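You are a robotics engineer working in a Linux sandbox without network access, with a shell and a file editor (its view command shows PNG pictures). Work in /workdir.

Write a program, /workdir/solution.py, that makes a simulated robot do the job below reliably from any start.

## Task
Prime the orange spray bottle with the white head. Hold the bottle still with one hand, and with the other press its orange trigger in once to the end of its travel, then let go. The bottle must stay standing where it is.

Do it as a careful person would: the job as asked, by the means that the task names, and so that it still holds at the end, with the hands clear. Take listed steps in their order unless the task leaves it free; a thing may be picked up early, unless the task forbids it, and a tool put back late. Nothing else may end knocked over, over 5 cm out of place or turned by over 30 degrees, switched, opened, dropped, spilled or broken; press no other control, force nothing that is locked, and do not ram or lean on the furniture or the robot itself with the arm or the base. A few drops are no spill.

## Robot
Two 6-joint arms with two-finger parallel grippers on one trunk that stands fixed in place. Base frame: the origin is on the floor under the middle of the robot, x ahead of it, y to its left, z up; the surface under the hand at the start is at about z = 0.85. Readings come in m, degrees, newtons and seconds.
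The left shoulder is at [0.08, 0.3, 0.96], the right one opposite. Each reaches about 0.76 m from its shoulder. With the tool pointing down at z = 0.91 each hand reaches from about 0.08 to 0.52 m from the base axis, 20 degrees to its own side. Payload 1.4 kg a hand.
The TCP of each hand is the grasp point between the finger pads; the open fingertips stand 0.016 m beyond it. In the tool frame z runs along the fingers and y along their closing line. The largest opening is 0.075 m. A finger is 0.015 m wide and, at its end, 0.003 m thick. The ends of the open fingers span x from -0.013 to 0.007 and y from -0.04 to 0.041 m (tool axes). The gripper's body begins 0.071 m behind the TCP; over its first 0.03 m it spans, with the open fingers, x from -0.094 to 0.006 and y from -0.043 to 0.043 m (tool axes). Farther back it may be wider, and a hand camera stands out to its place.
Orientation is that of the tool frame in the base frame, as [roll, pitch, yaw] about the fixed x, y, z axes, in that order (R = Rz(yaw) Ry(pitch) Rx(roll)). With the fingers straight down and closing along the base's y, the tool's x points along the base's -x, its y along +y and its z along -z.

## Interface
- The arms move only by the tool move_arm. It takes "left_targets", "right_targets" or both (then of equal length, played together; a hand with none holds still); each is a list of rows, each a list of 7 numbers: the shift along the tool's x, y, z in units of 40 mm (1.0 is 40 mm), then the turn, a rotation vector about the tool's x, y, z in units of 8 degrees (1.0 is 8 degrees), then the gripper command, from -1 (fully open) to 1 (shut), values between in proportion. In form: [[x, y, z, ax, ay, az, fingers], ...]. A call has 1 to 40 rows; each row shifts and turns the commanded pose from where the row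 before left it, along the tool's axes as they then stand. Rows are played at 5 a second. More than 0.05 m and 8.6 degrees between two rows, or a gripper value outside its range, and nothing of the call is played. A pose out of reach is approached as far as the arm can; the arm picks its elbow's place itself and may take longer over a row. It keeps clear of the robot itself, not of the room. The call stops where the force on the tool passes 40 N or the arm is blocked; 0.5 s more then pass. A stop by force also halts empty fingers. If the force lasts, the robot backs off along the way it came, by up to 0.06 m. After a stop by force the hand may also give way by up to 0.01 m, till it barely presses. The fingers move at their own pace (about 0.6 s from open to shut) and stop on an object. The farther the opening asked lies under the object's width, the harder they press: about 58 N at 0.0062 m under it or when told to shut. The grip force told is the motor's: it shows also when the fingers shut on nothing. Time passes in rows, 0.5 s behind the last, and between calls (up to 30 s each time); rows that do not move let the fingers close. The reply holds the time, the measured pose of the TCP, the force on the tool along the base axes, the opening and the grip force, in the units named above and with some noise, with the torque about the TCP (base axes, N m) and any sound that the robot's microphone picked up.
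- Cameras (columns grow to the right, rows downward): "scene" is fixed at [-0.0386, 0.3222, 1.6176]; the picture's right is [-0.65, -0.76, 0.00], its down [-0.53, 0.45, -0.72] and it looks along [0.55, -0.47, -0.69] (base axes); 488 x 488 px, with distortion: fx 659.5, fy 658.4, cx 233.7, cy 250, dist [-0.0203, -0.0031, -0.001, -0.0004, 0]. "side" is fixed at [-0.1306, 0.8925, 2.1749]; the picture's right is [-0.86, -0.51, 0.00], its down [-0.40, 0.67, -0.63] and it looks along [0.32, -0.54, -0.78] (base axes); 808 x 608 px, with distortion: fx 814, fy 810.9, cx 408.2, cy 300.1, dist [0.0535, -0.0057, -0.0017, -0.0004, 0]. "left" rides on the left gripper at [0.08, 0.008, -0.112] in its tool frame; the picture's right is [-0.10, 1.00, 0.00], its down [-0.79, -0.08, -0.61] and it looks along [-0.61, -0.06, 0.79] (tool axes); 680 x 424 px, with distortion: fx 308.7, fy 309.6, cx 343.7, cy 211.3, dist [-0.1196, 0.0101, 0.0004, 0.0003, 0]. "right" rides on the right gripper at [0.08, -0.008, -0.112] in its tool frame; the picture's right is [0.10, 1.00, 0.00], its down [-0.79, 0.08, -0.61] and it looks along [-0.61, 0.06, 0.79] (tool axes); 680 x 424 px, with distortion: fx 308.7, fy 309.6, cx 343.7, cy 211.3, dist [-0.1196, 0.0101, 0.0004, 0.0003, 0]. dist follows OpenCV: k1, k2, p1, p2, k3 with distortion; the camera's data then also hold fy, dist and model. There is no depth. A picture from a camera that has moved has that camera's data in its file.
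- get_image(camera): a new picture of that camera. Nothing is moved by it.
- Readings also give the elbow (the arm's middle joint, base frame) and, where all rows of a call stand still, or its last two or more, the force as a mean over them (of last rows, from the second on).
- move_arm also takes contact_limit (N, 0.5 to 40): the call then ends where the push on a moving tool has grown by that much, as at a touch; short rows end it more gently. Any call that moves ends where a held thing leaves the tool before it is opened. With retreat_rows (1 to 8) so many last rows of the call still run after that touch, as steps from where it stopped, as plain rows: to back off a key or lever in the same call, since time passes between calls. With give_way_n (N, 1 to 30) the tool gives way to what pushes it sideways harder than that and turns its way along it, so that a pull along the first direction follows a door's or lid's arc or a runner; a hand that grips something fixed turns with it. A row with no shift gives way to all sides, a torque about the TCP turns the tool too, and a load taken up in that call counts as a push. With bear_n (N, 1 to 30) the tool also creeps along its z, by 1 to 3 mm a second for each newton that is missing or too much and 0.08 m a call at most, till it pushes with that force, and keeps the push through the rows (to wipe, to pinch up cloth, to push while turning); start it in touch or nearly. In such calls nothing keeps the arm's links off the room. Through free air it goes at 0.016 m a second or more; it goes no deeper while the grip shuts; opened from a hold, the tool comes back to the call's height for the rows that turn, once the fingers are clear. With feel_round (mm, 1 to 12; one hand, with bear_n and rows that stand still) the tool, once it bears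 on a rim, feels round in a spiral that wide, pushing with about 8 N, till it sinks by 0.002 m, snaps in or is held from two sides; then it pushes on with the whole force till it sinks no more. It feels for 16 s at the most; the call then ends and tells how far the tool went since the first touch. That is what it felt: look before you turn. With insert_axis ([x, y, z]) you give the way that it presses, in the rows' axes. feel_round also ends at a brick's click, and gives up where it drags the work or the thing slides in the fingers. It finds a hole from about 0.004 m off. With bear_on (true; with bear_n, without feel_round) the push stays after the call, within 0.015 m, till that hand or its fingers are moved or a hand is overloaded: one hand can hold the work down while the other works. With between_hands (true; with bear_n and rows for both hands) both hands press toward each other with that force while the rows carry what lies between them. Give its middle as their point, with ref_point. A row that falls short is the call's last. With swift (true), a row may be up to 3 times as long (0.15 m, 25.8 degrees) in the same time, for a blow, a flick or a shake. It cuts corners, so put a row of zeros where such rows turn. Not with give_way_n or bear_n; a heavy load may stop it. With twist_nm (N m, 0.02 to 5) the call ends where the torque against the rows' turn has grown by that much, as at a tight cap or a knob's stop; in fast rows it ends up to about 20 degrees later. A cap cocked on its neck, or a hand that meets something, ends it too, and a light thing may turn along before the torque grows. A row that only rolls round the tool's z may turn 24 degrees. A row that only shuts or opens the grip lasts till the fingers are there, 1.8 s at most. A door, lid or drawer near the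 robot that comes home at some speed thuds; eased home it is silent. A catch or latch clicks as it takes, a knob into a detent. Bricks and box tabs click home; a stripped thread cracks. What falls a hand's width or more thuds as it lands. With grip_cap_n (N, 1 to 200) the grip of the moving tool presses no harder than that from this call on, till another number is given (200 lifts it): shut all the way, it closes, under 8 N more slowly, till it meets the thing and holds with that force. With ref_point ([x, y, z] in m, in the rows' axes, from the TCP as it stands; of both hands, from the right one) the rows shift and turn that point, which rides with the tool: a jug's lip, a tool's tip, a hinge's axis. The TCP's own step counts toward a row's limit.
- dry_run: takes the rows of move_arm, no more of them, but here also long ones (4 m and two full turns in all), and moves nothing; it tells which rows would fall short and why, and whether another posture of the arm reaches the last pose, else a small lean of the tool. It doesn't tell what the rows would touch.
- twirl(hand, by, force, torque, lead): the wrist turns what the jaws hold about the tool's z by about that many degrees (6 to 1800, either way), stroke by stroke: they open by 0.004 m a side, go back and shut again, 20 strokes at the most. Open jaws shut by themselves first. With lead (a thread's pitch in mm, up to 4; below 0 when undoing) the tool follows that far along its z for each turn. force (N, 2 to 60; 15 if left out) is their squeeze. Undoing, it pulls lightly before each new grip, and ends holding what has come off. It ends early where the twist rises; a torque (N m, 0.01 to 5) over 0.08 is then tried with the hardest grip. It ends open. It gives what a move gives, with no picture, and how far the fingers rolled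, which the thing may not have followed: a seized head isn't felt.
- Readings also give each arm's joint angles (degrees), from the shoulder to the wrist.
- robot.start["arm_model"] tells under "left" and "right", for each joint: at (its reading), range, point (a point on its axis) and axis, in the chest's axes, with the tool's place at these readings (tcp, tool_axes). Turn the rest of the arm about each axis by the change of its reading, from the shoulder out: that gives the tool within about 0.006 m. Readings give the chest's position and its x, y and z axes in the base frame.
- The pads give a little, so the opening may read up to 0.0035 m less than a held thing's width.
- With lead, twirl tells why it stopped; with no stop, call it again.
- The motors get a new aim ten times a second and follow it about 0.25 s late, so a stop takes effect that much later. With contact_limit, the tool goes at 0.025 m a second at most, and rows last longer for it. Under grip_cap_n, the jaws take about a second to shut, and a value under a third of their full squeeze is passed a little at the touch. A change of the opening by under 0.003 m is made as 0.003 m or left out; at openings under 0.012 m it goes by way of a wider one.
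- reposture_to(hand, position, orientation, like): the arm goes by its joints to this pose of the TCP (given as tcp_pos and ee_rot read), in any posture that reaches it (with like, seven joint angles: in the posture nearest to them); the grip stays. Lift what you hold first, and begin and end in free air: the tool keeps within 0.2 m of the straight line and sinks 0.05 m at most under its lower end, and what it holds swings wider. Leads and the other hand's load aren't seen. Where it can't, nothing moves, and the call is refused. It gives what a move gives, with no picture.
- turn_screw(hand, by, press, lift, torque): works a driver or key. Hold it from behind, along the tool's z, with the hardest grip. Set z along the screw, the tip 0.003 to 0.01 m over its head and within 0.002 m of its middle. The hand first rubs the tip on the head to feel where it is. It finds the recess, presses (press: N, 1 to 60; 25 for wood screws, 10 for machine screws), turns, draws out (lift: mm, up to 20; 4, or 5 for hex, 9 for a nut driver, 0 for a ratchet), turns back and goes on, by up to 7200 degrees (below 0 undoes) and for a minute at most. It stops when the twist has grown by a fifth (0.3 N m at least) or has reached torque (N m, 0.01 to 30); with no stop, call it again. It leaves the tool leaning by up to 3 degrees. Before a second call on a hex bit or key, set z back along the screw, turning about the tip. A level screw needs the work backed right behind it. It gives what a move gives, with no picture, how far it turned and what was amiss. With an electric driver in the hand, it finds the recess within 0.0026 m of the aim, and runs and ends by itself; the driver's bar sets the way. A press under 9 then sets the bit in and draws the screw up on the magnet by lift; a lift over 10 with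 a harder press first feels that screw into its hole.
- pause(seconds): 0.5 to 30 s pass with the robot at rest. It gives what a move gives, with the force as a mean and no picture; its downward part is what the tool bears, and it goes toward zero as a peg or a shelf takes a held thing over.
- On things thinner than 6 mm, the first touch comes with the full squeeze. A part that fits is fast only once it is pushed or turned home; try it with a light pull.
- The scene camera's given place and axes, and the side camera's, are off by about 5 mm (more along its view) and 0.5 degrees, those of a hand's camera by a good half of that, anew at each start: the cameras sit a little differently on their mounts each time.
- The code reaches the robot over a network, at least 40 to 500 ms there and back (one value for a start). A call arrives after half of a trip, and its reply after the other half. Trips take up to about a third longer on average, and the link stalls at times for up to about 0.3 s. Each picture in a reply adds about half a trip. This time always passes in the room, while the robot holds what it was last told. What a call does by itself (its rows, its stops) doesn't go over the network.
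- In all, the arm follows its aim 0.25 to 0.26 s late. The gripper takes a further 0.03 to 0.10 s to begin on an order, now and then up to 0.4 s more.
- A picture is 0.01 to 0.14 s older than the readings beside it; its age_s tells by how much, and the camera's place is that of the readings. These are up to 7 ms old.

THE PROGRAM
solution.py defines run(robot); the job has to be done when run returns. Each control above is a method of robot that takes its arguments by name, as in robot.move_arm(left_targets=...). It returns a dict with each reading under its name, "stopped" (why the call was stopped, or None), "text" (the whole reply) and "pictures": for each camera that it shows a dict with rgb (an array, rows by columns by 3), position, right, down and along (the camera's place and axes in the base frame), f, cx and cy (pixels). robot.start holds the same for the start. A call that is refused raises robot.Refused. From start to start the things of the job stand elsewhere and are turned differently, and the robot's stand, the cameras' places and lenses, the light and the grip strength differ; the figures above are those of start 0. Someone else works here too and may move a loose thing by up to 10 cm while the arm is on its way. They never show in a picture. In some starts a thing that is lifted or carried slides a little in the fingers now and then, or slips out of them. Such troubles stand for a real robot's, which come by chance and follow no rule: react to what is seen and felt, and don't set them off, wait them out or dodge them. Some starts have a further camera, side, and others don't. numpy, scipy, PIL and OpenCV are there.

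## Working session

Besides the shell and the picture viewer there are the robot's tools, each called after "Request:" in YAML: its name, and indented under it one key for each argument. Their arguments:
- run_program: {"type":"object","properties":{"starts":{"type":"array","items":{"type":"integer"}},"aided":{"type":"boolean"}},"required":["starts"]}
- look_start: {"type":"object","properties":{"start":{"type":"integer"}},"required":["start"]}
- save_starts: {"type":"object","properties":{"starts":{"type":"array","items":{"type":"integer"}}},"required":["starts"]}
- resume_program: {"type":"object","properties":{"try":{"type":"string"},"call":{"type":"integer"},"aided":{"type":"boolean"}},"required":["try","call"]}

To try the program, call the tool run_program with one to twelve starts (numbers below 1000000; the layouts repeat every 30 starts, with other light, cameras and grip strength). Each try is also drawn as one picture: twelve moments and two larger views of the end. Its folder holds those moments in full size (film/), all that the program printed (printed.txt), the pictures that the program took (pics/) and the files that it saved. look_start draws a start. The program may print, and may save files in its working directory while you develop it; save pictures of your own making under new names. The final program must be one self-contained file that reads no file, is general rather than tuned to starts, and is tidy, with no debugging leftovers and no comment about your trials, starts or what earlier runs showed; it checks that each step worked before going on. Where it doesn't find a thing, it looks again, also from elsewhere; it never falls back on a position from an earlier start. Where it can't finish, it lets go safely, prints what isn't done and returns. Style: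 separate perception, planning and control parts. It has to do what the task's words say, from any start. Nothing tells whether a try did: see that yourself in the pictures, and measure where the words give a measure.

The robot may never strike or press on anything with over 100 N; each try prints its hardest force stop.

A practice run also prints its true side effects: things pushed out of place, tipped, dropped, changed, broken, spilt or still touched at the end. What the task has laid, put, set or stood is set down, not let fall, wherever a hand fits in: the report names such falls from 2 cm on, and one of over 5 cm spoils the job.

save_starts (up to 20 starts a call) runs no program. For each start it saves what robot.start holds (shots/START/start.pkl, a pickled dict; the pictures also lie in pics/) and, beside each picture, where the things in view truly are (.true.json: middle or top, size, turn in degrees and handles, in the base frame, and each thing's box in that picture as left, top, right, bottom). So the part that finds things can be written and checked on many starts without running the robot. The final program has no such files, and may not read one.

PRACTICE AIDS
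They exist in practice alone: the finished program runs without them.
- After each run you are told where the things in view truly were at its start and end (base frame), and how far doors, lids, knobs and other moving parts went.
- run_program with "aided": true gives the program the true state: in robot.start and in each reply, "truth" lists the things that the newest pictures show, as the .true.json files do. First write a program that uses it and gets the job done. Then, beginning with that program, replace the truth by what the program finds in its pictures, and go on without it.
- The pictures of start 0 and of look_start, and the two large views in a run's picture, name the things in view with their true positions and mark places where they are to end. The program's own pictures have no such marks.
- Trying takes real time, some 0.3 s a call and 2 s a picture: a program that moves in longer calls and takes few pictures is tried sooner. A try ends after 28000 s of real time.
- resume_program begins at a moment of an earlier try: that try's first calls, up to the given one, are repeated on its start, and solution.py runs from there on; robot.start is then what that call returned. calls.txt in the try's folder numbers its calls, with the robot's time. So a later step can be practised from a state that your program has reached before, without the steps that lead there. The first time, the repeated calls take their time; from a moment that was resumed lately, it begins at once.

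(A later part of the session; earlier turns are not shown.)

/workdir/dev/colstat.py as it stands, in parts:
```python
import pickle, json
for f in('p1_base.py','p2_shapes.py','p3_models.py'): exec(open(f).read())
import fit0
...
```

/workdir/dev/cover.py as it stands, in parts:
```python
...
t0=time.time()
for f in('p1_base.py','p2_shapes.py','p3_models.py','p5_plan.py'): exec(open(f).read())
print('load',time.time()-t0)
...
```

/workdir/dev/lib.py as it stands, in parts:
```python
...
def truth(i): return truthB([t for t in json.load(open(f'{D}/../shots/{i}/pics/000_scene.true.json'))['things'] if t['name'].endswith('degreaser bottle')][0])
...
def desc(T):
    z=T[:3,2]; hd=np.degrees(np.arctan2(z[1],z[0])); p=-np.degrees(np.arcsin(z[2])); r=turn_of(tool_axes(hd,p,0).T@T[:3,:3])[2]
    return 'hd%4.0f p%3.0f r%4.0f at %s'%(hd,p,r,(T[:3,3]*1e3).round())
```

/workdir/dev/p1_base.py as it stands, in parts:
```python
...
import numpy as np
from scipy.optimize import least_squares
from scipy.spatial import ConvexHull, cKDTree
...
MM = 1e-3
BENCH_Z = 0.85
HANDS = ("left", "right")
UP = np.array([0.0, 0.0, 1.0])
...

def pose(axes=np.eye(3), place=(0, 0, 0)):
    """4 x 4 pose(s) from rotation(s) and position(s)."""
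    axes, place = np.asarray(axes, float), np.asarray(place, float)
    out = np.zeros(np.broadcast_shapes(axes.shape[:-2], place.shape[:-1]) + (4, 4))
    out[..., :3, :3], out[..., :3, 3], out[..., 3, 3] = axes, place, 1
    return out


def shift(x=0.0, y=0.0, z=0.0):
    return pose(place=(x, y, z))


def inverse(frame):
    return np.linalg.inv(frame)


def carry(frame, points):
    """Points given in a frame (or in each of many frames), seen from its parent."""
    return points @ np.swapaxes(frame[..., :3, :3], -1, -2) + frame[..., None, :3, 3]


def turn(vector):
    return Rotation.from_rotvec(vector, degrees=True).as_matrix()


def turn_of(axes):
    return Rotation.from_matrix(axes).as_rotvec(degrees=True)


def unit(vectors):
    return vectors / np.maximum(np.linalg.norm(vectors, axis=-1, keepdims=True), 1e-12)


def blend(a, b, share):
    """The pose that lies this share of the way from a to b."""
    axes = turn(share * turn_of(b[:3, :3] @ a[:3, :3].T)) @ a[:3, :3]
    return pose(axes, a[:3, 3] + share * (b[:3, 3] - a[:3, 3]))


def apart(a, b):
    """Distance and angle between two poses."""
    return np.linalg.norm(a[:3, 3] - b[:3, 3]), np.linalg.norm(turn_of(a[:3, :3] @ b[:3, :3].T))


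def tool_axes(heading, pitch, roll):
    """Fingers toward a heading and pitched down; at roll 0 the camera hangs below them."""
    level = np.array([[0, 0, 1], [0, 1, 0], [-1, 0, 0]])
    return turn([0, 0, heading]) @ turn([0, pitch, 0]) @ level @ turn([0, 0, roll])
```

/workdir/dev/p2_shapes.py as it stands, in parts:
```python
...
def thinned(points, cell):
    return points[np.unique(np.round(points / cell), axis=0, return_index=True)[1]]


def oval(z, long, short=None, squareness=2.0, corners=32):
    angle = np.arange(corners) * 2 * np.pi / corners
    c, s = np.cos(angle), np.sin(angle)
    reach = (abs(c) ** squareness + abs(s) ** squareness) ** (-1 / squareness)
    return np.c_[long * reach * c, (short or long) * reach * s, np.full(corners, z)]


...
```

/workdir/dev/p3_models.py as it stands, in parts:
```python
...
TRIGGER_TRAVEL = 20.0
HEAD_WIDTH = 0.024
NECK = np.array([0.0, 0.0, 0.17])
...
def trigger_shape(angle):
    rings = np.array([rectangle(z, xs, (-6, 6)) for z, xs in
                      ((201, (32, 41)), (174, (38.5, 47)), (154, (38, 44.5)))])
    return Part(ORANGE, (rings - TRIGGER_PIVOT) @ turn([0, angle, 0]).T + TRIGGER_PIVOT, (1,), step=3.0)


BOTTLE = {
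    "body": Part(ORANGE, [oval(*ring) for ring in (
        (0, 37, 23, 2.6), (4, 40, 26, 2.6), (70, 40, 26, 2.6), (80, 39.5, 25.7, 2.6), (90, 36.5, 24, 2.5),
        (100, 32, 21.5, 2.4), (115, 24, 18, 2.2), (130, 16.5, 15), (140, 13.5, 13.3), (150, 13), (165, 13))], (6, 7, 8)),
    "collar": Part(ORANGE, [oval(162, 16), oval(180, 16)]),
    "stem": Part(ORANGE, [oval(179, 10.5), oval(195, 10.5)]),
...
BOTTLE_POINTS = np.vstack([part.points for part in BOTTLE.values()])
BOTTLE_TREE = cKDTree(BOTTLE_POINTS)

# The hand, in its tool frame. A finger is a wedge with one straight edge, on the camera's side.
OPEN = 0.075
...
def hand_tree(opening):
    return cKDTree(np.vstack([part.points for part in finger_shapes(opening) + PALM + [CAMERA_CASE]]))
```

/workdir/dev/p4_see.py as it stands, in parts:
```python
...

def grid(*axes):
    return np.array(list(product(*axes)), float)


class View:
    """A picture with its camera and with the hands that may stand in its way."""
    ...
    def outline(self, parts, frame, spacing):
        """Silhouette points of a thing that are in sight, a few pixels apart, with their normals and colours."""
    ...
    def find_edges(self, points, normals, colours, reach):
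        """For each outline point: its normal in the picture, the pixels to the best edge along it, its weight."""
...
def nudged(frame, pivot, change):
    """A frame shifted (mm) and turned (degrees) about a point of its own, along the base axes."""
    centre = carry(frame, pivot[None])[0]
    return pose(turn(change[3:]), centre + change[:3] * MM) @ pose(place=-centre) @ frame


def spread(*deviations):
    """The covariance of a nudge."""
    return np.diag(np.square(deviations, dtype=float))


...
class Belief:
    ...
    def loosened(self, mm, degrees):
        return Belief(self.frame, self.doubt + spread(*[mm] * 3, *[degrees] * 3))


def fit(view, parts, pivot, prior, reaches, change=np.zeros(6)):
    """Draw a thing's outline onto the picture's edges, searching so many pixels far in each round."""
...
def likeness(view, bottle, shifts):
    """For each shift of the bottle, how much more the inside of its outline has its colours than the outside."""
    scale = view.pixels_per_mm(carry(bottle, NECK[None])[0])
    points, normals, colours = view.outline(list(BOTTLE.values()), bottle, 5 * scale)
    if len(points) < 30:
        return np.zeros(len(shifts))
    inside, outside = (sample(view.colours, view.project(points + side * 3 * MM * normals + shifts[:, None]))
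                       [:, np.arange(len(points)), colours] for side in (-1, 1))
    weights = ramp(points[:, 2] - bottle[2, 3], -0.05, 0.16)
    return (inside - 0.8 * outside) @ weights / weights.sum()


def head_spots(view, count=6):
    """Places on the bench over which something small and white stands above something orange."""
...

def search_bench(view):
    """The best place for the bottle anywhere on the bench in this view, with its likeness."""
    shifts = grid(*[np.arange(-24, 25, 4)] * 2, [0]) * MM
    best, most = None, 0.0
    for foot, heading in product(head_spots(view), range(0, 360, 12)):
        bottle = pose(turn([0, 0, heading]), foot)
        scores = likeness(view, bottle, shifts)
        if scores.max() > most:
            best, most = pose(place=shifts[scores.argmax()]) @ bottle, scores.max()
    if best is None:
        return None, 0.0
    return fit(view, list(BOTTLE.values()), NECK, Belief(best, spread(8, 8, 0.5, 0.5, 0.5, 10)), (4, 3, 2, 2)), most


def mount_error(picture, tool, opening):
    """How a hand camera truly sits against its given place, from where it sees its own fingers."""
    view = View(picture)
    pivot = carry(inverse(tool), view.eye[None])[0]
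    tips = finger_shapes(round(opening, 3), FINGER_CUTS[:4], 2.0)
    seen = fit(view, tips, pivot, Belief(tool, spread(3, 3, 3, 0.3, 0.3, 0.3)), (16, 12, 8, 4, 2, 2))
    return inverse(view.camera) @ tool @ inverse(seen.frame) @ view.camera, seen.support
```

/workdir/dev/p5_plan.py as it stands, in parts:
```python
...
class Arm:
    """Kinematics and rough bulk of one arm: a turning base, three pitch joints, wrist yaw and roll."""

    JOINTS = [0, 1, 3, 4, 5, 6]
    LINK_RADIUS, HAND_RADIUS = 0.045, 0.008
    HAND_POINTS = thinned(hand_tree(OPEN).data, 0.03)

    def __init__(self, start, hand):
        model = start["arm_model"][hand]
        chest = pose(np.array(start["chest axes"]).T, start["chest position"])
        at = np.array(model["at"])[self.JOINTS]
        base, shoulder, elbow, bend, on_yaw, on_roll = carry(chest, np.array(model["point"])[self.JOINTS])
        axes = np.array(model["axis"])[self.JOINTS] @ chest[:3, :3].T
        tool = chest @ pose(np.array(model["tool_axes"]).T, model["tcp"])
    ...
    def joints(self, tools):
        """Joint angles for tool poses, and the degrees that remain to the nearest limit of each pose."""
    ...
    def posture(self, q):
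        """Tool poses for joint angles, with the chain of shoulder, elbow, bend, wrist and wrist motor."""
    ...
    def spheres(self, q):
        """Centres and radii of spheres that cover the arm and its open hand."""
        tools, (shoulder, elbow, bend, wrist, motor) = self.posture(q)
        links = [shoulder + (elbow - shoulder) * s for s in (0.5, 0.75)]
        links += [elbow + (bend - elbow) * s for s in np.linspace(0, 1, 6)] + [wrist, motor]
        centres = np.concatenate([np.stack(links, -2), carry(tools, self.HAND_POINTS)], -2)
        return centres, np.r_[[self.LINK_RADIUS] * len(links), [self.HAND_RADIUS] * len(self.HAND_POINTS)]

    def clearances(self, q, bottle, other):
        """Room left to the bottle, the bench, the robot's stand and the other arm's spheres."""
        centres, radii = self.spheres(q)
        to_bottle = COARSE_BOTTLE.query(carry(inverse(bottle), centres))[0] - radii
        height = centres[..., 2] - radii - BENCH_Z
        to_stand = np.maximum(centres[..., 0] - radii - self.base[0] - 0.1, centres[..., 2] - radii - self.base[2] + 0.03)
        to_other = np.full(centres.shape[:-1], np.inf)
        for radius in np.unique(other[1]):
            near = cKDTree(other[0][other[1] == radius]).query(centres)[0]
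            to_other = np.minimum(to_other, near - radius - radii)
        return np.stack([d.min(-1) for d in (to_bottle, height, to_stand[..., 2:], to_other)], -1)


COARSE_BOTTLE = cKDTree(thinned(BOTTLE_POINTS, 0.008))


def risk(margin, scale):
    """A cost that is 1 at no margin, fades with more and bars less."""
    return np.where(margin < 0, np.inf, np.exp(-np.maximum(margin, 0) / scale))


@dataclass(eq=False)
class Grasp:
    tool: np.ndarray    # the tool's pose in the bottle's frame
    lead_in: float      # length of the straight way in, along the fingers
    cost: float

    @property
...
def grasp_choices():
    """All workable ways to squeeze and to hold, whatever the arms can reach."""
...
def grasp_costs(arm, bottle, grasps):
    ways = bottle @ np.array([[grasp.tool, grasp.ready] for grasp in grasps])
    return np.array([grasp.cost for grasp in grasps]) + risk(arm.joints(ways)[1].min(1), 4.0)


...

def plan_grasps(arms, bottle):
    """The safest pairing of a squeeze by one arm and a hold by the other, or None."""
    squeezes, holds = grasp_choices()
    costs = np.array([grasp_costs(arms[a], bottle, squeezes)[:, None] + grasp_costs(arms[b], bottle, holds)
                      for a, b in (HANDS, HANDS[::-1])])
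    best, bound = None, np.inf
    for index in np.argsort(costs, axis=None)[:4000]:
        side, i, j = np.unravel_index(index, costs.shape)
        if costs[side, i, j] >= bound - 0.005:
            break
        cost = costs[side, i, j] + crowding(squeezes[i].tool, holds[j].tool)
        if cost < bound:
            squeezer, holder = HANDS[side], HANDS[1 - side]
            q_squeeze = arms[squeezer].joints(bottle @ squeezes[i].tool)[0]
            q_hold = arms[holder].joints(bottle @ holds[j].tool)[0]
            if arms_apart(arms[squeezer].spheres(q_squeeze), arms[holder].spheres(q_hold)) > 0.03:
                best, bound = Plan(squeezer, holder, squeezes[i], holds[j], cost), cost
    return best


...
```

```bash
cd /workdir/dev; python - <<'E'
s=open('p2_shapes.py').read()
s=s.replace('''def oval(''','''def scattered(points, count):
    """So many of the points as far from each other as can be, the outermost first."""
    chosen, gaps = [], np.linalg.norm(points - points.mean(0), axis=1) + 1
    for _ in range(count):
        chosen.append(points[gaps.argmax()])
        gaps = np.minimum(gaps, np.linalg.norm(points - chosen[-1], axis=1))
    return np.array(chosen)


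def oval(''')
open('p2_shapes.py','w').write(s)
s=open('p1_base.py').read()
s=s.replace("from scipy.optimize import least_squares","from scipy.optimize import minimize")
s=s.replace('''def pose(axes''','''def grid(*axes):
    return np.array(list(product(*axes)), float)


def pose(axes''')
open('p1_base.py','w').write(s)
s=open('p4_see.py').read()
s=s.replace('''def grid(*axes):
    return np.array(list(product(*axes)), float)


''','')
old=s[s.index("def search_bench"):s.index("def mount_error")]
new='''def search(view, guesses, shifts, doubt, reaches):
    """The best fit of the bottle among some guesses at its pose, each shifted about; None if it isn't there."""
    scores = [likeness(view, guess, shifts) for guess in guesses]
    found = []
    for i in np.argsort([-score.max() for score in scores])[:3]:
        start = Belief(pose(place=shifts[scores[i].argmax()]) @ guesses[i], doubt)
        found.append(fit(view, bottle_parts(), NECK, start, reaches))
    found = [belief for belief in found if convincing(view, belief)]
    return max(found, key=lambda belief: belief.support, default=None)


def convincing(view, belief):
    return belief.support > 0.3 and likeness(view, belief.frame, np.zeros((1, 3)))[0] > 0.42


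def search_bench(view):
    """Seek the bottle all over the bench in a picture from a fixed camera."""
    guesses = [pose(turn([0, 0, heading]), foot) for foot, heading in product(head_spots(view), range(0, 360, 12))]
    shifts = grid(*[range(-24, 25, 4)] * 2, [0]) * MM
    return search(view, guesses, shifts, spread(8, 8, 0.5, 0.5, 0.5, 10), (4, 3, 2, 2))


def search_near(view, guess, places=((0, 0, 0),), headings=(-8, 0, 8), step=4):
    """Seek the bottle around a guess in a picture from a hand, whose own place is known only roughly."""
    sight = unit(carry(guess, NECK[None])[0] - view.eye)
    across = unit(np.cross(sight, view.camera[:3, 1]))
    shifts = grid(*[range(-44, 45, step)] * 2, range(-36, 37, 18)) * MM @ [across, np.cross(sight, across), sight]
    guesses = [nudged(guess, NECK, np.r_[place, 0, 0, heading]) for place, heading in product(places, headings)]
    return search(view, guesses, shifts, spread(12, 12, 12, 4, 4, 7), (12, 10, 6, 4, 3, 2, 2))


def search_wide(view, guess):
    """Seek a bottle that has been moved and turned, in a picture from a hand."""
    return search_near(view, guess, grid(*[(-75, 0, 75)] * 2, [0]), range(0, 360, 24), 6)


def trigger_angle(view, bottle):
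    """How far the trigger is seen to be pressed in."""
    angles = np.arange(0.0, TRIGGER_TRAVEL + 1, 2)
    scores = []
    for angle in angles:
        points, normals, colours = view.outline(bottle_parts(angle), bottle, 2.0)
        local = carry(inverse(bottle), points)
        blade = (local[:, 0] > 0.019) & (local[:, 2] > 0.145) & (local[:, 2] < 0.19)
        if blade.sum() < 10:
            return None
        _, offsets, weights = view.find_edges(points[blade], normals[blade], colours[blade], 4)
        scores.append(np.mean(weights / (1 + (offsets / 1.5) ** 2)))
    return angles[np.argmax(scores)]


'''
s=s.replace(old,new).replace("list(BOTTLE.values())","bottle_parts()")
open('p4_see.py','w').write(s)
s=open('p3_models.py').read()
s=s.replace('''BOTTLE_TREE = cKDTree(BOTTLE_POINTS)
''','''COARSE_BOTTLE = cKDTree(thinned(BOTTLE_POINTS, 0.008))


def bottle_parts(angle=0.0):
    return list({**BOTTLE, "trigger": trigger_shape(angle)}.values())

''')
open('p3_models.py','w').write(s)

s=open('p5_plan.py').read()
s=s.replace("HAND_POINTS = thinned(hand_tree(OPEN).data, 0.03)","HAND_POINTS = scattered(hand_tree(OPEN).data, 100)")
s=s.replace("LINK_RADIUS, HAND_RADIUS = 0.045, 0.008","LINK_RADIUS, HAND_RADIUS = 0.045, 0.004")
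old=s[s.index("    def clearances("):s.index("def risk(")]
new='''    def clearances(self, q, bottle, other):
        """Room left to the bottle, the bench, the robot's own bulk, the other arm's spheres and the joints' ends."""
        centres, radii = self.spheres(q)
        to_bottle = np.full(centres.shape[:-1], FAR)
        if bottle is not None:
            to_bottle = COARSE_BOTTLE.query(carry(inverse(bottle), centres), distance_upper_bound=FAR)[0]
        to_other = np.min([cKDTree(other[0][other[1] == radius]).query(centres, distance_upper_bound=FAR)[0] - radius
                           for radius in np.unique(other[1])], 0)
        hand = centres[..., -len(self.HAND_POINTS) - 2:, :]
        to_stand = np.maximum(hand[..., 0] - self.base[0] - 0.09, hand[..., 2] - self.base[2] - 0.05)
        to_upper_arm = np.linalg.norm(hand[..., None, :] - centres[..., None, :3, :], axis=-1).min(-1) - 0.06
        to_ends = np.minimum(q - self.limits[:, 0], self.limits[:, 1] - q) * 4 * MM
        rooms = (to_bottle - radii, centres[..., 2] - radii - BENCH_Z, np.minimum(to_stand, to_upper_arm),
                 to_other - radii, to_ends)
        return np.stack([room.min(-1) for room in rooms], -1).clip(max=FAR - 2 * self.LINK_RADIUS)


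FAR = 0.27
WANTED_ROOM = np.array([0.035, 0.04, 0.01, 0.04, 0.012])    # in the order of Arm.clearances
ROOM_SCALES = np.array([0.03, 0.035, 0.015, 0.03, 0.015])


def danger(clearances):
    return np.exp((WANTED_ROOM - clearances) / ROOM_SCALES).sum(-1)


'''
s=s.replace(old,new)
s=s.replace('''def plan_grasps(arms, bottle):
    """The safest pairing of a squeeze by one arm and a hold by the other, or None."""
    squeezes, holds = grasp_choices()
    costs = np.array([grasp_costs(arms[a], bottle, squeezes)[:, None] + grasp_costs(arms[b], bottle, holds)
''','''def plan_grasps(arms, bottles):
    """The safest pairing of a squeeze by one arm and a hold by the other, or None."""
    squeezes, holds = grasp_choices()
    costs = np.array([grasp_costs(arms[a], bottles[a], squeezes)[:, None] + grasp_costs(arms[b], bottles[b], holds)
''')
s=s.replace("joints(bottle @ squeezes[i].tool)","joints(bottles[squeezer] @ squeezes[i].tool)").replace("joints(bottle @ holds[j].tool)","joints(bottles[squeezer] @ holds[j].tool)")
s=s.rstrip()+'''


def plan_way(arm, bottle, grasp, other):
    """Poses in the bottle's frame that lead from a safe lookout to a grasp's straight way in, or None."""
    ways, costs = [], []
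    for swing, nod, back, lift in product(range(-40, 41, 10), range(-30, 31, 10), (0.1, 0.13, 0.16), (0, 0.03)):
        axes = turn([0, 0, swing]) @ grasp.tool[:3, :3] @ turn([0, nod, 0])
        lookout = pose(axes, grasp.tool[:3, 3] + lift * UP) @ shift(z=-back)
        ways.append([blend(lookout, grasp.ready, share) for share in (0, 0.4, 0.75, 1)])
        costs.append(0.5 * (swing ** 2 + nod ** 2) / 30 ** 2 + 4 * lift)
    ways, costs = np.array(ways), np.array(costs)
    q, room = arm.joints(bottle @ ways)
    costs = costs + 3 * risk(room.min(1), 4.0)
    usable = np.flatnonzero(np.isfinite(costs))
    if not len(usable):
        return None
    clearances = arm.clearances(q[usable], bottle, other)
    costs = costs[usable] + danger(clearances[:, 0]) + 0.2 * danger(clearances[:, 1:3]).sum(1)
    return list(ways[usable[costs.argmin()]])


def plan_rest(arm, bottle, other, spread_out):
    """Joint angles that fold the arm up, turned outward by at least so much, out of the bottle's way."""
    outward = np.sign(arm.base[1])
    headings = outward * (spread_out + np.array([0, 10, 20, 30]))
    axes = np.array([tool_axes(heading, 45, 0) for heading in headings])
    q = arm.joints(pose(axes, arm.base + turn(np.outer(headings, UP)) @ [0.31, 0, 0.13]))[0]
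    return q[(danger(arm.clearances(q, bottle, other)) + 0.005 * abs(headings)).argmin()]


def plan_transit(arm, start, goal, bottle, other):
    """A smooth path of joint angles that bows away from all that is near, or None if none keeps clear."""
    def basis(count):
        share = (1 - np.cos(np.linspace(0, np.pi, count))) / 2
        return start + np.outer(share, goal - start), np.sin(np.pi * np.outer(share, orders)) / orders

    def cost(sizes):
        path = straight + bows @ sizes.reshape(-1, 6)
        values = danger(arm.clearances(path[:, None] + np.eye(7, 6, -1), bottle, other))
        total = values[:, 0].mean() + (sizes ** 2).sum() / 100 ** 2
        slopes = (bows.T @ (values[:, 1:] - values[:, :1])).ravel() / len(path) + 2 * sizes / 100 ** 2
        return np.log(total), slopes / total

    orders = np.arange(1, 5)
    straight, bows = basis(26)
    ends = arm.clearances(np.array([start, goal]), bottle, other)
    needed = np.minimum(WANTED_ROOM, ends.min(0) - 4 * MM)
    seeds = np.random.default_rng(0).normal(0, 25, (60, len(orders), 6)) / orders[:, None]
    seeds = seeds[np.argsort(danger(arm.clearances(straight + bows @ seeds, bottle, other)).mean(1))[:4]]
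    for seed in [0 * seeds[0], *seeds]:
        sizes = minimize(cost, seed.ravel(), jac=True, method="L-BFGS-B", options={"maxfun": 30, "maxls": 5}).x
        fine, fine_bows = basis(200)
        path = fine + fine_bows @ sizes.reshape(-1, 6)
        if (arm.clearances(path, bottle, other) >= needed).all():
            return path
    return None
'''
open('p5_plan.py','w').write(s)
E
cat > p6_control.py <<'E'
# ----------------------------------------------------------------------------- control

class Setback(Exception):
    """A step did not work out; the hands can back off and try again."""


class Hand:
    """Drives one arm, and keeps where this arm's own readings put the bottle."""

    ROWS_PER_CALL = 40

    def __init__(self, robot, name):
        self.robot, self.name = robot, name
        self.arm = Arm(robot.start, name)
        self.read(robot.start)
        self.command, self.grip = self.tool, -1.0
        self.mount_error = None
        self.bottle, self.seen_from = None, None
        self.way_back = []

    def read(self, reply):
        axes = Rotation.from_euler("xyz", reply[f"{self.name}_ee_rot"], degrees=True).as_matrix()
        self.tool = pose(axes, reply[f"{self.name}_tcp_pos"])
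        self.q = np.array(reply[f"{self.name}_joint angles"])[Arm.JOINTS]
        self.opening = reply[f"{self.name}_opening"]
        self.heard = str(reply.get("heard") or "")

    def play(self, poses=(), rest=1, **options):
        """Command a row to each pose, then some rows at rest."""
        poses = [*poses] + [poses[-1] if len(poses) else self.command] * rest
        for first in range(0, len(poses), self.ROWS_PER_CALL):
            chunk = np.array([self.command, *poses[first:first + self.ROWS_PER_CALL]])
            rows = [[*(step[:3, 3] / 0.04), *(turn_of(step[:3, :3]) / 8), self.grip]
                    for step in inverse(chunk[:-1]) @ chunk[1:]]
            reply = self.robot.move_arm(**{f"{self.name}_targets": np.round(rows, 5).tolist()}, **options)
            self.read(reply)
            self.command = chunk[-1]
            distance, angle = apart(self.command, self.tool)
            if reply["stopped"] or "out of reach" in reply["text"] or distance > 0.04 or angle > 12:
                self.command = self.tool
                raise Setback(f"the {self.name} arm did not get through ({reply['stopped'] or 'it fell short'})")

    def travel(self, path):
        """Follow a finely sampled path of joint angles."""
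        tools = self.arm.posture(path)[0]
        steps = np.array([apart(a, b) for a, b in zip(tools, tools[1:])]) / [0.025, 6]
        rows = np.cumsum(np.maximum(steps.max(1), abs(np.diff(path, axis=0)).max(1) / 4))
        marks = np.searchsorted(rows, np.linspace(0, rows[-1], int(rows[-1]) + 2)[1:]).clip(max=len(rows) - 1)
        self.play(self.line(tools[marks[0] + 1], 0.025) + list(tools[marks[1:] + 1]))

    def line(self, goal, step):
        distance, angle = apart(self.command, goal)
        count = int(max(distance / step, angle / 4)) + 1
        return [blend(self.command, goal, (i + 1) / count) for i in range(count)]

    def reach(self, goal, tolerance, step=0.008):
        """Go straight to a pose, then work off what sag and friction leave, down to a tolerance."""
        gain = 1.0
        for _ in range(5):
            aim = blend(self.tool, goal, gain)
            axes = aim[:3, :3] @ self.tool[:3, :3].T @ self.command[:3, :3]
            self.play(self.line(pose(axes, self.command[:3, 3] + aim[:3, 3] - self.tool[:3, 3]), step))
            distance, angle = apart(self.tool, goal)
            if distance < tolerance and angle < 1.5:
                return
            gain = 0.75
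        if distance > tolerance + 4 * MM:
            raise Setback(f"the {self.name} hand is held up")

    def shut(self, force, rest=8):
        self.grip = 1.0
        self.play(rest=rest, grip_cap_n=force)

    def open(self):
        if self.grip > -1:
            self.grip = -1.0
            self.play(rest=5)
        if self.opening < OPEN - 3 * MM:
            self.play(rest=8)

    def withdraw(self):
        """Open and go back along the way by which the hand came in."""
        self.open()
        while self.way_back:
            self.reach(self.way_back.pop(), 4 * MM if len(self.way_back) > 3 else FAR, 0.012)

    def picture(self):
        return self.robot.get_image(camera=self.name)["pictures"][self.name]
E
cat > p7_job.py <<'E'
# --------------------------------------------------------------------------------- job

class Impossible(Exception):
    """Trying again would not help."""


class Job:
    ATTEMPTS = 6
    HOLD_FORCE, SQUEEZE_FORCES = 30, (30, 45)

    def __init__(self, robot):
        self.robot = robot
        self.hands = {name: Hand(robot, name) for name in HANDS}
        self.fixed_cameras = [name for name in robot.start["pictures"] if name not in HANDS]
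        self.pressed = False
        for hand in self.hands.values():
            self.calibrate(hand, robot.start["pictures"][hand.name])

    def other(self, hand):
        return self.hands[HANDS[hand.name == HANDS[0]]]

    # Looking

    def calibrate(self, hand, picture):
        error, support = mount_error(picture, hand.tool, hand.opening)
        if support > 0.35:
            hand.mount_error = error

    def view(self, hand):
        picture, other = hand.picture(), self.other(hand)
        if hand.mount_error is None:
            self.calibrate(hand, picture)
        if hand.mount_error is None:
            raise Setback(f"the {hand.name} camera does not make out its own fingers")
        hands = [(hand.tool, hand.opening, 2 * MM)]
        if hand.seen_from is not None and other.seen_from is not None:
            hands.append((hand.bottle.frame @ inverse(other.bottle.frame) @ other.tool, other.opening, 5 * MM))
        return View(picture, hand.mount_error, hands)

    def look(self, hand):
        """Bring the hand's own idea of the bottle up to date; a setback if the bottle isn't where it was."""
        view = self.view(hand)
        if hand.seen_from is None:
            belief = search_near(view, hand.bottle.frame)
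        else:
            distance, angle = apart(hand.tool, hand.seen_from)
            prior = hand.bottle.loosened(1 + 0.07 * distance / MM + 0.1 * angle, 0.5 + 0.02 * distance / MM)
            belief = fit(view, bottle_parts(), NECK, prior, (10, 6, 4, 2, 2))
            if not convincing(view, belief):
                belief = search_near(view, prior.frame)
                if belief is not None and neck_shift(belief.frame, prior.frame) > 0.015:
                    belief = None
        if belief is None:
            raise Setback(f"the {hand.name} hand does not see the bottle where it was")
        hand.bottle, hand.seen_from = belief, hand.tool
        return view

    def sight(self):
        """The bottle as the fixed cameras, or else the hands, show it now; None if none does."""
        views = [View(self.robot.get_image(camera=name)["pictures"][name]) for name in self.fixed_cameras]
        found = sorted(filter(None, map(search_bench, views)), key=lambda belief: -belief.support)
        if found:
            distance, angle = apart(found[0].frame, found[-1].frame)
            agree = distance < 0.05 and angle < 20
            return Belief(blend(found[0].frame, found[-1].frame, 0.5 if agree else 0), found[0].doubt)
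        for hand in self.hands.values():
            belief = hand.bottle and search_wide(self.view(hand), hand.bottle.frame)
            if belief:
                return belief
        return None

    def find_bottle(self):
        """Seek the bottle afresh, taking the arms out of the view if need be."""
        belief = self.sight()
        for spread_out in (10, 35):
            if belief is None:
                for hand in self.hands.values():
                    self.rest(hand, spread_out)
                belief = self.sight()
        if belief is None:
            raise Impossible("the bottle is nowhere to be seen")
        for hand in self.hands.values():
            hand.bottle, hand.seen_from = belief, None

    # Moving through free air

    def surroundings(self, hand):
        """The bottle and the other arm's spheres, as this arm's readings would put them."""
        other = self.other(hand)
        centres, radii = other.arm.spheres(other.q)
        if hand.bottle is None:
            return None, (centres, radii)
        offset = carry(hand.bottle.frame, NECK[None]) - carry(other.bottle.frame, NECK[None])
        return hand.bottle.frame, (centres + offset, radii)

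    def go(self, hand, goal):
        if abs(goal - hand.q).max() < 3:
            return
        path = plan_transit(hand.arm, hand.q, goal, *self.surroundings(hand))
        if path is None:
            raise Setback(f"the {hand.name} arm finds no free path")
        hand.travel(path)

    def rest(self, hand, spread_out=10):
        self.go(hand, plan_rest(hand.arm, *self.surroundings(hand), spread_out))

    def go_to_lookout(self, hand, grasp):
        """Go where the hand sees its grasp from a safe distance, look, and give the way in from there."""
        bottle, other = self.surroundings(hand)
        way = plan_way(hand.arm, bottle, grasp, other)
        if way is None:
            raise Setback(f"the {hand.name} arm has no way to the bottle")
        self.go(hand, hand.arm.joints(bottle @ way[0])[0])
        hand.seen_from = None
        self.look(hand)
        return way

    def plan(self):
        plan = plan_grasps({name: hand.arm for name, hand in self.hands.items()},
                           {name: hand.bottle.frame for name, hand in self.hands.items()})
        if plan is None:
            raise Impossible("the bottle stands where the two hands cannot both get at it")
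        return plan

    # Working at the bottle

    def close_in(self, hand, stations):
        """Go through (pose in the bottle's frame, tolerance) stations, looking and correcting at each."""
        for station, tolerance in stations:
            hand.way_back.append(hand.tool)
            for _ in range(4):
                hand.reach(hand.bottle.frame @ station, tolerance)
                self.look(hand)
                if apart(hand.tool, hand.bottle.frame @ station)[0] < 1.5 * tolerance:
                    break

    def hold(self, hand, grasp, way):
        self.close_in(hand, [(way[1], 0.008), (way[2], 0.005), (way[3], 0.003), (grasp.tool, 1.3 * MM)])
        hand.shut(self.HOLD_FORCE)
        if not -5 * MM < hand.opening - HEAD_WIDTH < 3 * MM:
            raise Setback(f"the {hand.name} hand has not got the bottle's head between its fingers")

    def squeeze(self, hand, grasp, way):
        hand.bottle = hand.bottle.loosened(3, 2)
        self.look(hand)
        way_in = [(grasp.tool @ shift(z=-back), 1.5 * MM) for back in (0.028, 0.012, 0)]
        self.close_in(hand, [(way[1], 0.008), (way[2], 0.005), (way[3], 0.003), *way_in])
        for force in self.SQUEEZE_FORCES:
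            hand.shut(force)
            if "click" in hand.heard:
                self.pressed = True
                return
        raise Setback("the trigger did not go in to the end of its travel")

    def attempt(self):
        self.find_bottle()
        plan = self.plan()
        squeezer, holder = self.hands[plan.squeezer], self.hands[plan.holder]
        self.order = squeezer, holder
        self.rest(holder)
        squeeze_way = self.go_to_lookout(squeezer, plan.squeeze)
        hold_way = self.go_to_lookout(holder, plan.hold)
        self.hold(holder, plan.hold, hold_way)
        self.squeeze(squeezer, plan.squeeze, squeeze_way)

    def let_go(self):
        for hand in self.order:
            hand.withdraw()

    def prime(self):
        self.order = ()
        for _ in range(self.ATTEMPTS):
            try:
                self.attempt()
            except Setback as setback:
                print("Setback:", setback)
            self.let_go()
            if self.pressed:
                break
        for hand in self.order:
            self.look(hand)
        for hand in self.order:
            self.rest(hand)


def neck_shift(a, b):
    return np.linalg.norm(carry(a, NECK[None]) - carry(b, NECK[None]))


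def run(robot):
    Job(robot).prime()
E
cat > wrap.py <<'E'


# ---- development recorder
import pickle, time, traceback
_run = run
LOG = []
def _truth(r):
    tr = r.get('truth', [])
    if isinstance(tr, dict): tr = tr.get('things', [])
    b = [t for t in tr if t['name'] == 'bike degreaser bottle']; g = [t for t in tr if t['name'].endswith('bottle trigger')]
    return (b[0]['centre'], b[0]['yaw'], b[0]['tilt'], g[0]['now'] if g else None) if b else None
class Rec:
    def __init__(s, robot): s.r = robot; s.start = robot.start; s.Refused = robot.Refused; s.tr = None; s.t = 0
    def note(s, r):
        tr = _truth(r); s.t = r.get('t', s.t)
        if tr and tr != s.tr: print('      TRUTH t=%.1f' % s.t, tr); s.tr = tr
    def move_arm(s, **k):
        r = s.r.move_arm(**k); s.note(r); LOG.append(('move', k, {a: b for a, b in r.items() if a not in ('truth', 'pictures')}, _truth(r)))
        if r['stopped'] or r.get('heard') or 'reach' in r['text']: print('   !!', r['t'], r['stopped'], r.get('heard'), [l for l in r['text'].split('\n') if 'reach' in l])
        return r
    def get_image(s, camera):
        r = s.r.get_image(camera=camera); s.note(r); p = dict(r['pictures'][camera]); p['rgb'] = cv2.imencode('.png', p['rgb'])[1]
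        LOG.append(('image', camera, p, _truth(r))); return r
def _desc(T):
    z = T[:3, 2]; hd = np.degrees(np.arctan2(z[1], z[0])); p = -np.degrees(np.arcsin(z[2])); r = turn_of(tool_axes(hd, p, 0).T @ T[:3, :3])[2]
    return 'hd%4.0f p%3.0f r%4.0f at %s' % (hd, p, r, (T[:3, 3] * 1e3).round(1))
def _hook(cls, name, after):
    f = getattr(cls, name)
    def g(self, *a, **k):
        r = f(self, *a, **k); after(self, r, *a); return r
    setattr(cls, name, g)
_view = Job.view
def _v(self, hand):
    v = _view(self, hand); LOG.append(('view', hand.name, v.hands, hand.mount_error, hand.bottle, hand.seen_from, hand.tool)); self._before = hand.bottle; return v
Job.view = _v
def _looked(self, v, hand):
    b = hand.bottle; d = inverse(self._before.frame) @ b.frame
    LOG.append(('belief', hand.name, b.frame, b.doubt))
    print('%5.1f look %-5s sup %.2f like %.2f  d %s %s  sd %s | %s' % (self.robot.t, hand.name, b.support, likeness(v, b.frame, np.zeros((1, 3)))[0], ((carry(d, NECK[None])[0] - NECK) * 1e3).round(1), turn_of(d[:3, :3]).round(1), np.sqrt(np.diag(b.doubt)).round(1)[[0, 1, 2, 5]], _desc(inverse(b.frame) @ hand.tool)))
_hook(Job, 'look', _looked)
_hook(Job, 'plan', lambda s, P: print('PLAN %.2f squeezer %s %s | hold %s' % (P.cost, P.squeezer, _desc(P.squeeze.tool), _desc(P.hold.tool))))
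_hook(Job, 'sight', lambda s, b: print('SIGHT', b and (b.frame[:3, 3].round(3), turn_of(b.frame[:3, :3]).round(1))))
_hook(Hand, 'shut', lambda h, r, *a: print('SHUT', h.name, a, h.opening, h.heard))
def run(robot):
    np.set_printoptions(suppress=True, linewidth=200); t0 = time.process_time(); rec = Rec(robot)
    try: _run(rec)
    except Exception: traceback.print_exc(); print(traceback.format_exc())
    print('cpu %.0f s, sim %.0f s, calls %d, pictures %d' % (time.process_time() - t0, rec.t, sum(l[0] == 'move' for l in LOG), sum(l[0] == 'image' for l in LOG)))
    plain = lambda l: tuple((x.frame, x.doubt) if isinstance(x, Belief) else x for x in l)
    pickle.dump([plain(l) for l in LOG], open('log.pkl', 'wb'))
E
cat > build.sh <<'E'
#!/bin/bash
# build.sh [final]
cd /workdir/dev
python - "$@" <<'P'
import glob,sys
s='\n\n\n'.join(open(f).read().strip('\n') for f in sorted(glob.glob('p[0-9]_*.py')))+'\n'
if 'final' not in sys.argv: s+=open('wrap.py').read()
open('../solution.py','w').write(s)
P
E
chmod +x build.sh
cat > t_paths.py <<'E'
from lib import *
np.set_printoptions(precision=0,suppress=True,linewidth=200)
for i in [int(a) for a in sys.argv[1:]] or range(30):
    s=start(i); B=truth(i); arms={h:Arm(s,h) for h in HANDS}; q={h:np.array(s[h+'_joint angles'])[Arm.JOINTS] for h in HANDS}
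    P=plan_grasps(arms,{h:B for h in HANDS}); print(i,'%.2f'%P.cost,P.squeezer,desc(P.squeeze.tool),'|',desc(P.hold.tool))
    oth=lambda h: (lambda o:arms[o].spheres(q[o]))(HANDS[h=='left'])
    def go(h,g,tag):
        t0=time.time(); p=plan_transit(arms[h],q[h],g,B,oth(h))
        if p is None: print('    ',tag,'NONE',arms[h].clearances(np.array([q[h],g]),B,oth(h))*1e3)
        else:
            c=arms[h].clearances(p,B,oth(h))*1e3; print('    ',tag,'start',c[0],'min',c.min(0),'end',c[-1],'len %.0f/%.0f'%(abs(np.diff(p,axis=0)).max(1).sum(),abs(g-q[h]).max()),'%.1fs'%(time.time()-t0))
        q[h]=g
    go(P.holder,plan_rest(arms[P.holder],B,oth(P.holder),10),'rest ')
    for h,g in((P.squeezer,P.squeeze),(P.holder,P.hold)):
        w=plan_way(arms[h],B,g,oth(h)); go(h,arms[h].joints(B@w[0])[0],'%-45s'%desc(w[0]))
E
python t_paths.py 0 1 2 3 5 11 12 14 20 24 29
```

```text
0 0.12 left hd-110 p  7 r   0 at [ 17.   3. 149.] | hd   0 p 30 r   0 at [  9.   0. 213.]
     rest  start [180.  14. 107. 180. 114.] min [180.  14.  82. 180. 114.] end [180. 180.  83. 180. 151.] len 51/46 0.9s
     hd-110 p 17 r   0 at [ 69. 147. 196.]         start [161.  15. 106. 180. 112.] min [120.  15. 106. 180. 112.] end [120. 125. 135. 180. 137.] len 71/54 1.2s
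     hd   0 p 30 r   0 at [-129.    0.  293.]      start [180. 180.  83. 180. 151.] min [109. 180.  83. 180. 151.] end [109. 180. 123. 180. 180.] len 38/38 0.5s
1 0.12 left hd-110 p  7 r   0 at [ 17.   3. 149.] | hd   0 p 40 r   0 at [ 22.   0. 217.]
     rest  start [ 11.  18. 108. 180. 114.] min [ 11.  18.  83. 180. 114.] end [135. 180.  83. 180. 151.] len 50/45 1.3s
     hd-110 p 17 r   0 at [ 69. 147. 196.]         start [180.  19. 106. 180. 109.] min [120.  19. 106. 180. 109.] end [120. 125. 180. 180. 173.] len 64/58 0.8s
     hd   0 p 40 r   0 at [-101.    0.  320.]      start [135. 180.  83. 180. 151.] min [107. 180.  83. 180.  83.] end [107. 180. 137. 180.  83.] len 44/37 1.1s
2 0.12 left hd-110 p  7 r   0 at [ 17.   3. 149.] | hd   0 p 40 r   0 at [ 22.   0. 217.]
     rest  start [ 40.  14. 106. 180. 112.] min [ 40.  14.  83. 180. 112.] end [150. 180.  83. 180. 151.] len 51/46 0.9s
     hd-110 p 17 r   0 at [ 69. 147. 196.]         start [180.  20. 103. 180. 105.] min [120.  20. 103. 180. 105.] end [120. 125. 105. 180. 180.] len 81/74 1.2s
     hd -10 p 30 r   0 at [-115.   24.  297.]      start [150. 180.  83. 180. 151.] min [102. 180.  83. 165.  83.] end [102. 180. 161. 165.  83.] len 54/53 1.2s
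3 0.24 left hd  86 p  7 r   0 at [ 15.  -8. 147.] | hd 180 p 30 r  -0 at [ 35.   0. 216.]
     rest  start [180.  14. 105. 180. 112.] min [180.  14.  82. 180. 112.] end [180. 180.  83. 180. 151.] len 51/46 0.9s
     hd  76 p 17 r   0 at [ -22. -156.  193.]      start [ 29.  15. 106. 180. 112.] min [ 29.  15.  34. 180. 112.] end [120. 123.  34. 180. 113.] len 87/67 1.3s
     hd 180 p 30 r  -0 at [173.   0. 296.]         start [180. 180.  83. 180. 151.] min [124. 180.  83. 180. 151.] end [124. 180. 117. 180. 180.] len 50/50 0.8s
5 0.15 right hd -92 p  7 r   0 at [ 16.   8. 149.] | hd 180 p 60 r  -0 at [ 32.   0. 219.]
     rest  start [ 30.  15. 106. 180. 112.] min [ 30.  15.  83. 180. 112.] end [146. 180.  83. 180. 151.] len 52/46 1.2s
     hd -82 p 17 r  -0 at [ -5. 160. 196.]         start [180.  15. 104. 180. 110.] min [125.  15.  77. 180. 110.] end [125. 125.  77. 180. 180.] len 81/72 0.9s
     hd-170 p 40 r  -0 at [153.  21. 322.]         start [146. 180.  83. 180. 151.] min [125. 180.  83. 156.  64.] end [125. 180. 100. 156.  64.] len 32/28 1.0s
11 0.38 right hd 110 p  7 r  -0 at [ 18.  -5. 149.] | hd   6 p -0 r   0 at [-22.  -1. 207.]
     rest  start [180.  15. 106. 180. 112.] min [180.  15.  81. 180. 112.] end [180. 180.  83. 180. 151.] len 51/46 0.7s
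     hd 110 p 17 r  -0 at [  70. -149.  196.]      start [180.  15. 106. 180. 113.] min [121.  15. 106. 180. 113.] end [121. 125. 152. 180. 180.] len 82/71 0.9s
     hd  16 p 10 r  -0 at [-173.  -44.  235.]      start [180. 180.  83. 180. 151.] min [129. 149.  83. 180.  79.] end [129. 149. 180. 180.  79.] len 68/68 0.6s
12 0.18 right hd -92 p -0 r   0 at [ 16.   1. 148.] | hd 180 p 50 r  -0 at [ 33.   0. 218.]
     rest  start [ 16.  14. 106. 180. 112.] min [ 16.  14.  83. 180. 112.] end [134. 180.  83. 180. 151.] len 53/46 1.4s
     hd -72 p 10 r  -0 at [-33. 151. 206.]         start [180.  14. 107. 180. 114.] min [111.  14.  54. 180. 114.] end [114. 120.  54. 180. 180.] len 89/82 1.0s
     hd-160 p 40 r   0 at [127.  34. 302.]         start [134. 180.  83. 180. 151.] min [ 97. 180.  83. 143.  62.] end [ 97. 180. 128. 143.  62.] len 41/40 0.7s
14 0.17 left hd-110 p  7 r   0 at [ 17.   3. 149.] | hd   0 p -0 r   0 at [-22.   0. 207.]
     rest  start [180.  14. 106. 180. 112.] min [180.  14.  82. 180. 112.] end [180. 180.  83. 180. 151.] len 51/46 0.5s
     hd-110 p 17 r   0 at [ 69. 147. 196.]         start [107.  15. 107. 180. 113.] min [107.  15. 107. 180.  96.] end [120. 125. 180. 180.  96.] len 74/64 1.5s
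     hd   0 p 10 r   0 at [-180.    0.  235.]      start [180. 180.  83. 180. 151.] min [130. 149.  81. 180. 151.] end [130. 149. 180. 180. 180.] len 61/61 0.6s
20 0.14 right hd -92 p 20 r 180 at [ 16.  -0. 164.] | hd 180 p  0 r  -0 at [ 36.   0. 212.]
     rest  start [180.  16. 104. 180. 108.] min [180.  16.  81. 180. 108.] end [180. 180.  83. 180. 151.] len 51/46 0.6s
     hd-112 p 20 r 180 at [ 72. 139. 218.]         start [ 30.  14.  53. 180. 137.] min [ 30.  14.  53. 180.  73.] end [107. 147. 113. 180.  73.] len 92/83 1.1s
     hd 170 p  0 r  -0 at [194. -28. 212.]         start [180. 180.  83. 180. 151.] min [106. 106.  48. 121. 151.] end [122. 106.  48. 121. 163.] len 89/88 0.6s
24 0.36 left hd  86 p -0 r   0 at [ 15.  -3. 146.] | hd 180 p  0 r  -0 at [ 36.   0. 212.]
     rest  start [180.  14. 106. 180. 113.] min [180.  14.  82. 180. 113.] end [180. 180.  83. 180. 151.] len 51/46 0.6s
     hd  86 p 20 r  -0 at [   5. -153.  201.]      start [ 20.  16. 106. 180. 112.] min [ 20.  16.  96. 180.  93.] end [121. 137. 166. 180.  93.] len 81/64 2.2s
     hd 180 p 10 r  -0 at [194.  -0. 240.]         start [180. 180.  83. 180. 151.] min [123. 154.  81. 165. 151.] end [123. 154. 151. 165. 180.] len 63/63 0.7s
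29 0.24 right hd -92 p -0 r   0 at [ 16.   1. 148.] | hd 180 p 40 r  -0 at [ 34.   0. 217.]
     rest  start [ 90.  20.  52. 180. 129.] min [ 90.  20.  52. 180. 125.] end [157. 180.  83. 180. 151.] len 34/27 0.8s
     hd -92 p 10 r  -0 at [ 21. 159. 206.]         start [180.  14. 104. 180. 110.] min [128.  14. 104. 171. 110.] end [128. 120. 180. 171. 180.] len 83/79 0.7s
     hd-180 p 30 r  -0 at [173.   0. 297.]         start [157. 180.  83. 171. 151.] min [124. 180.  83. 157. 144.] end [124. 180. 135. 157. 146.] len 43/43 0.8s
```

```bash
cd /workdir/dev; ./build.sh; wc -l ../solution.py
```

```text
1050 ../solution.py
```

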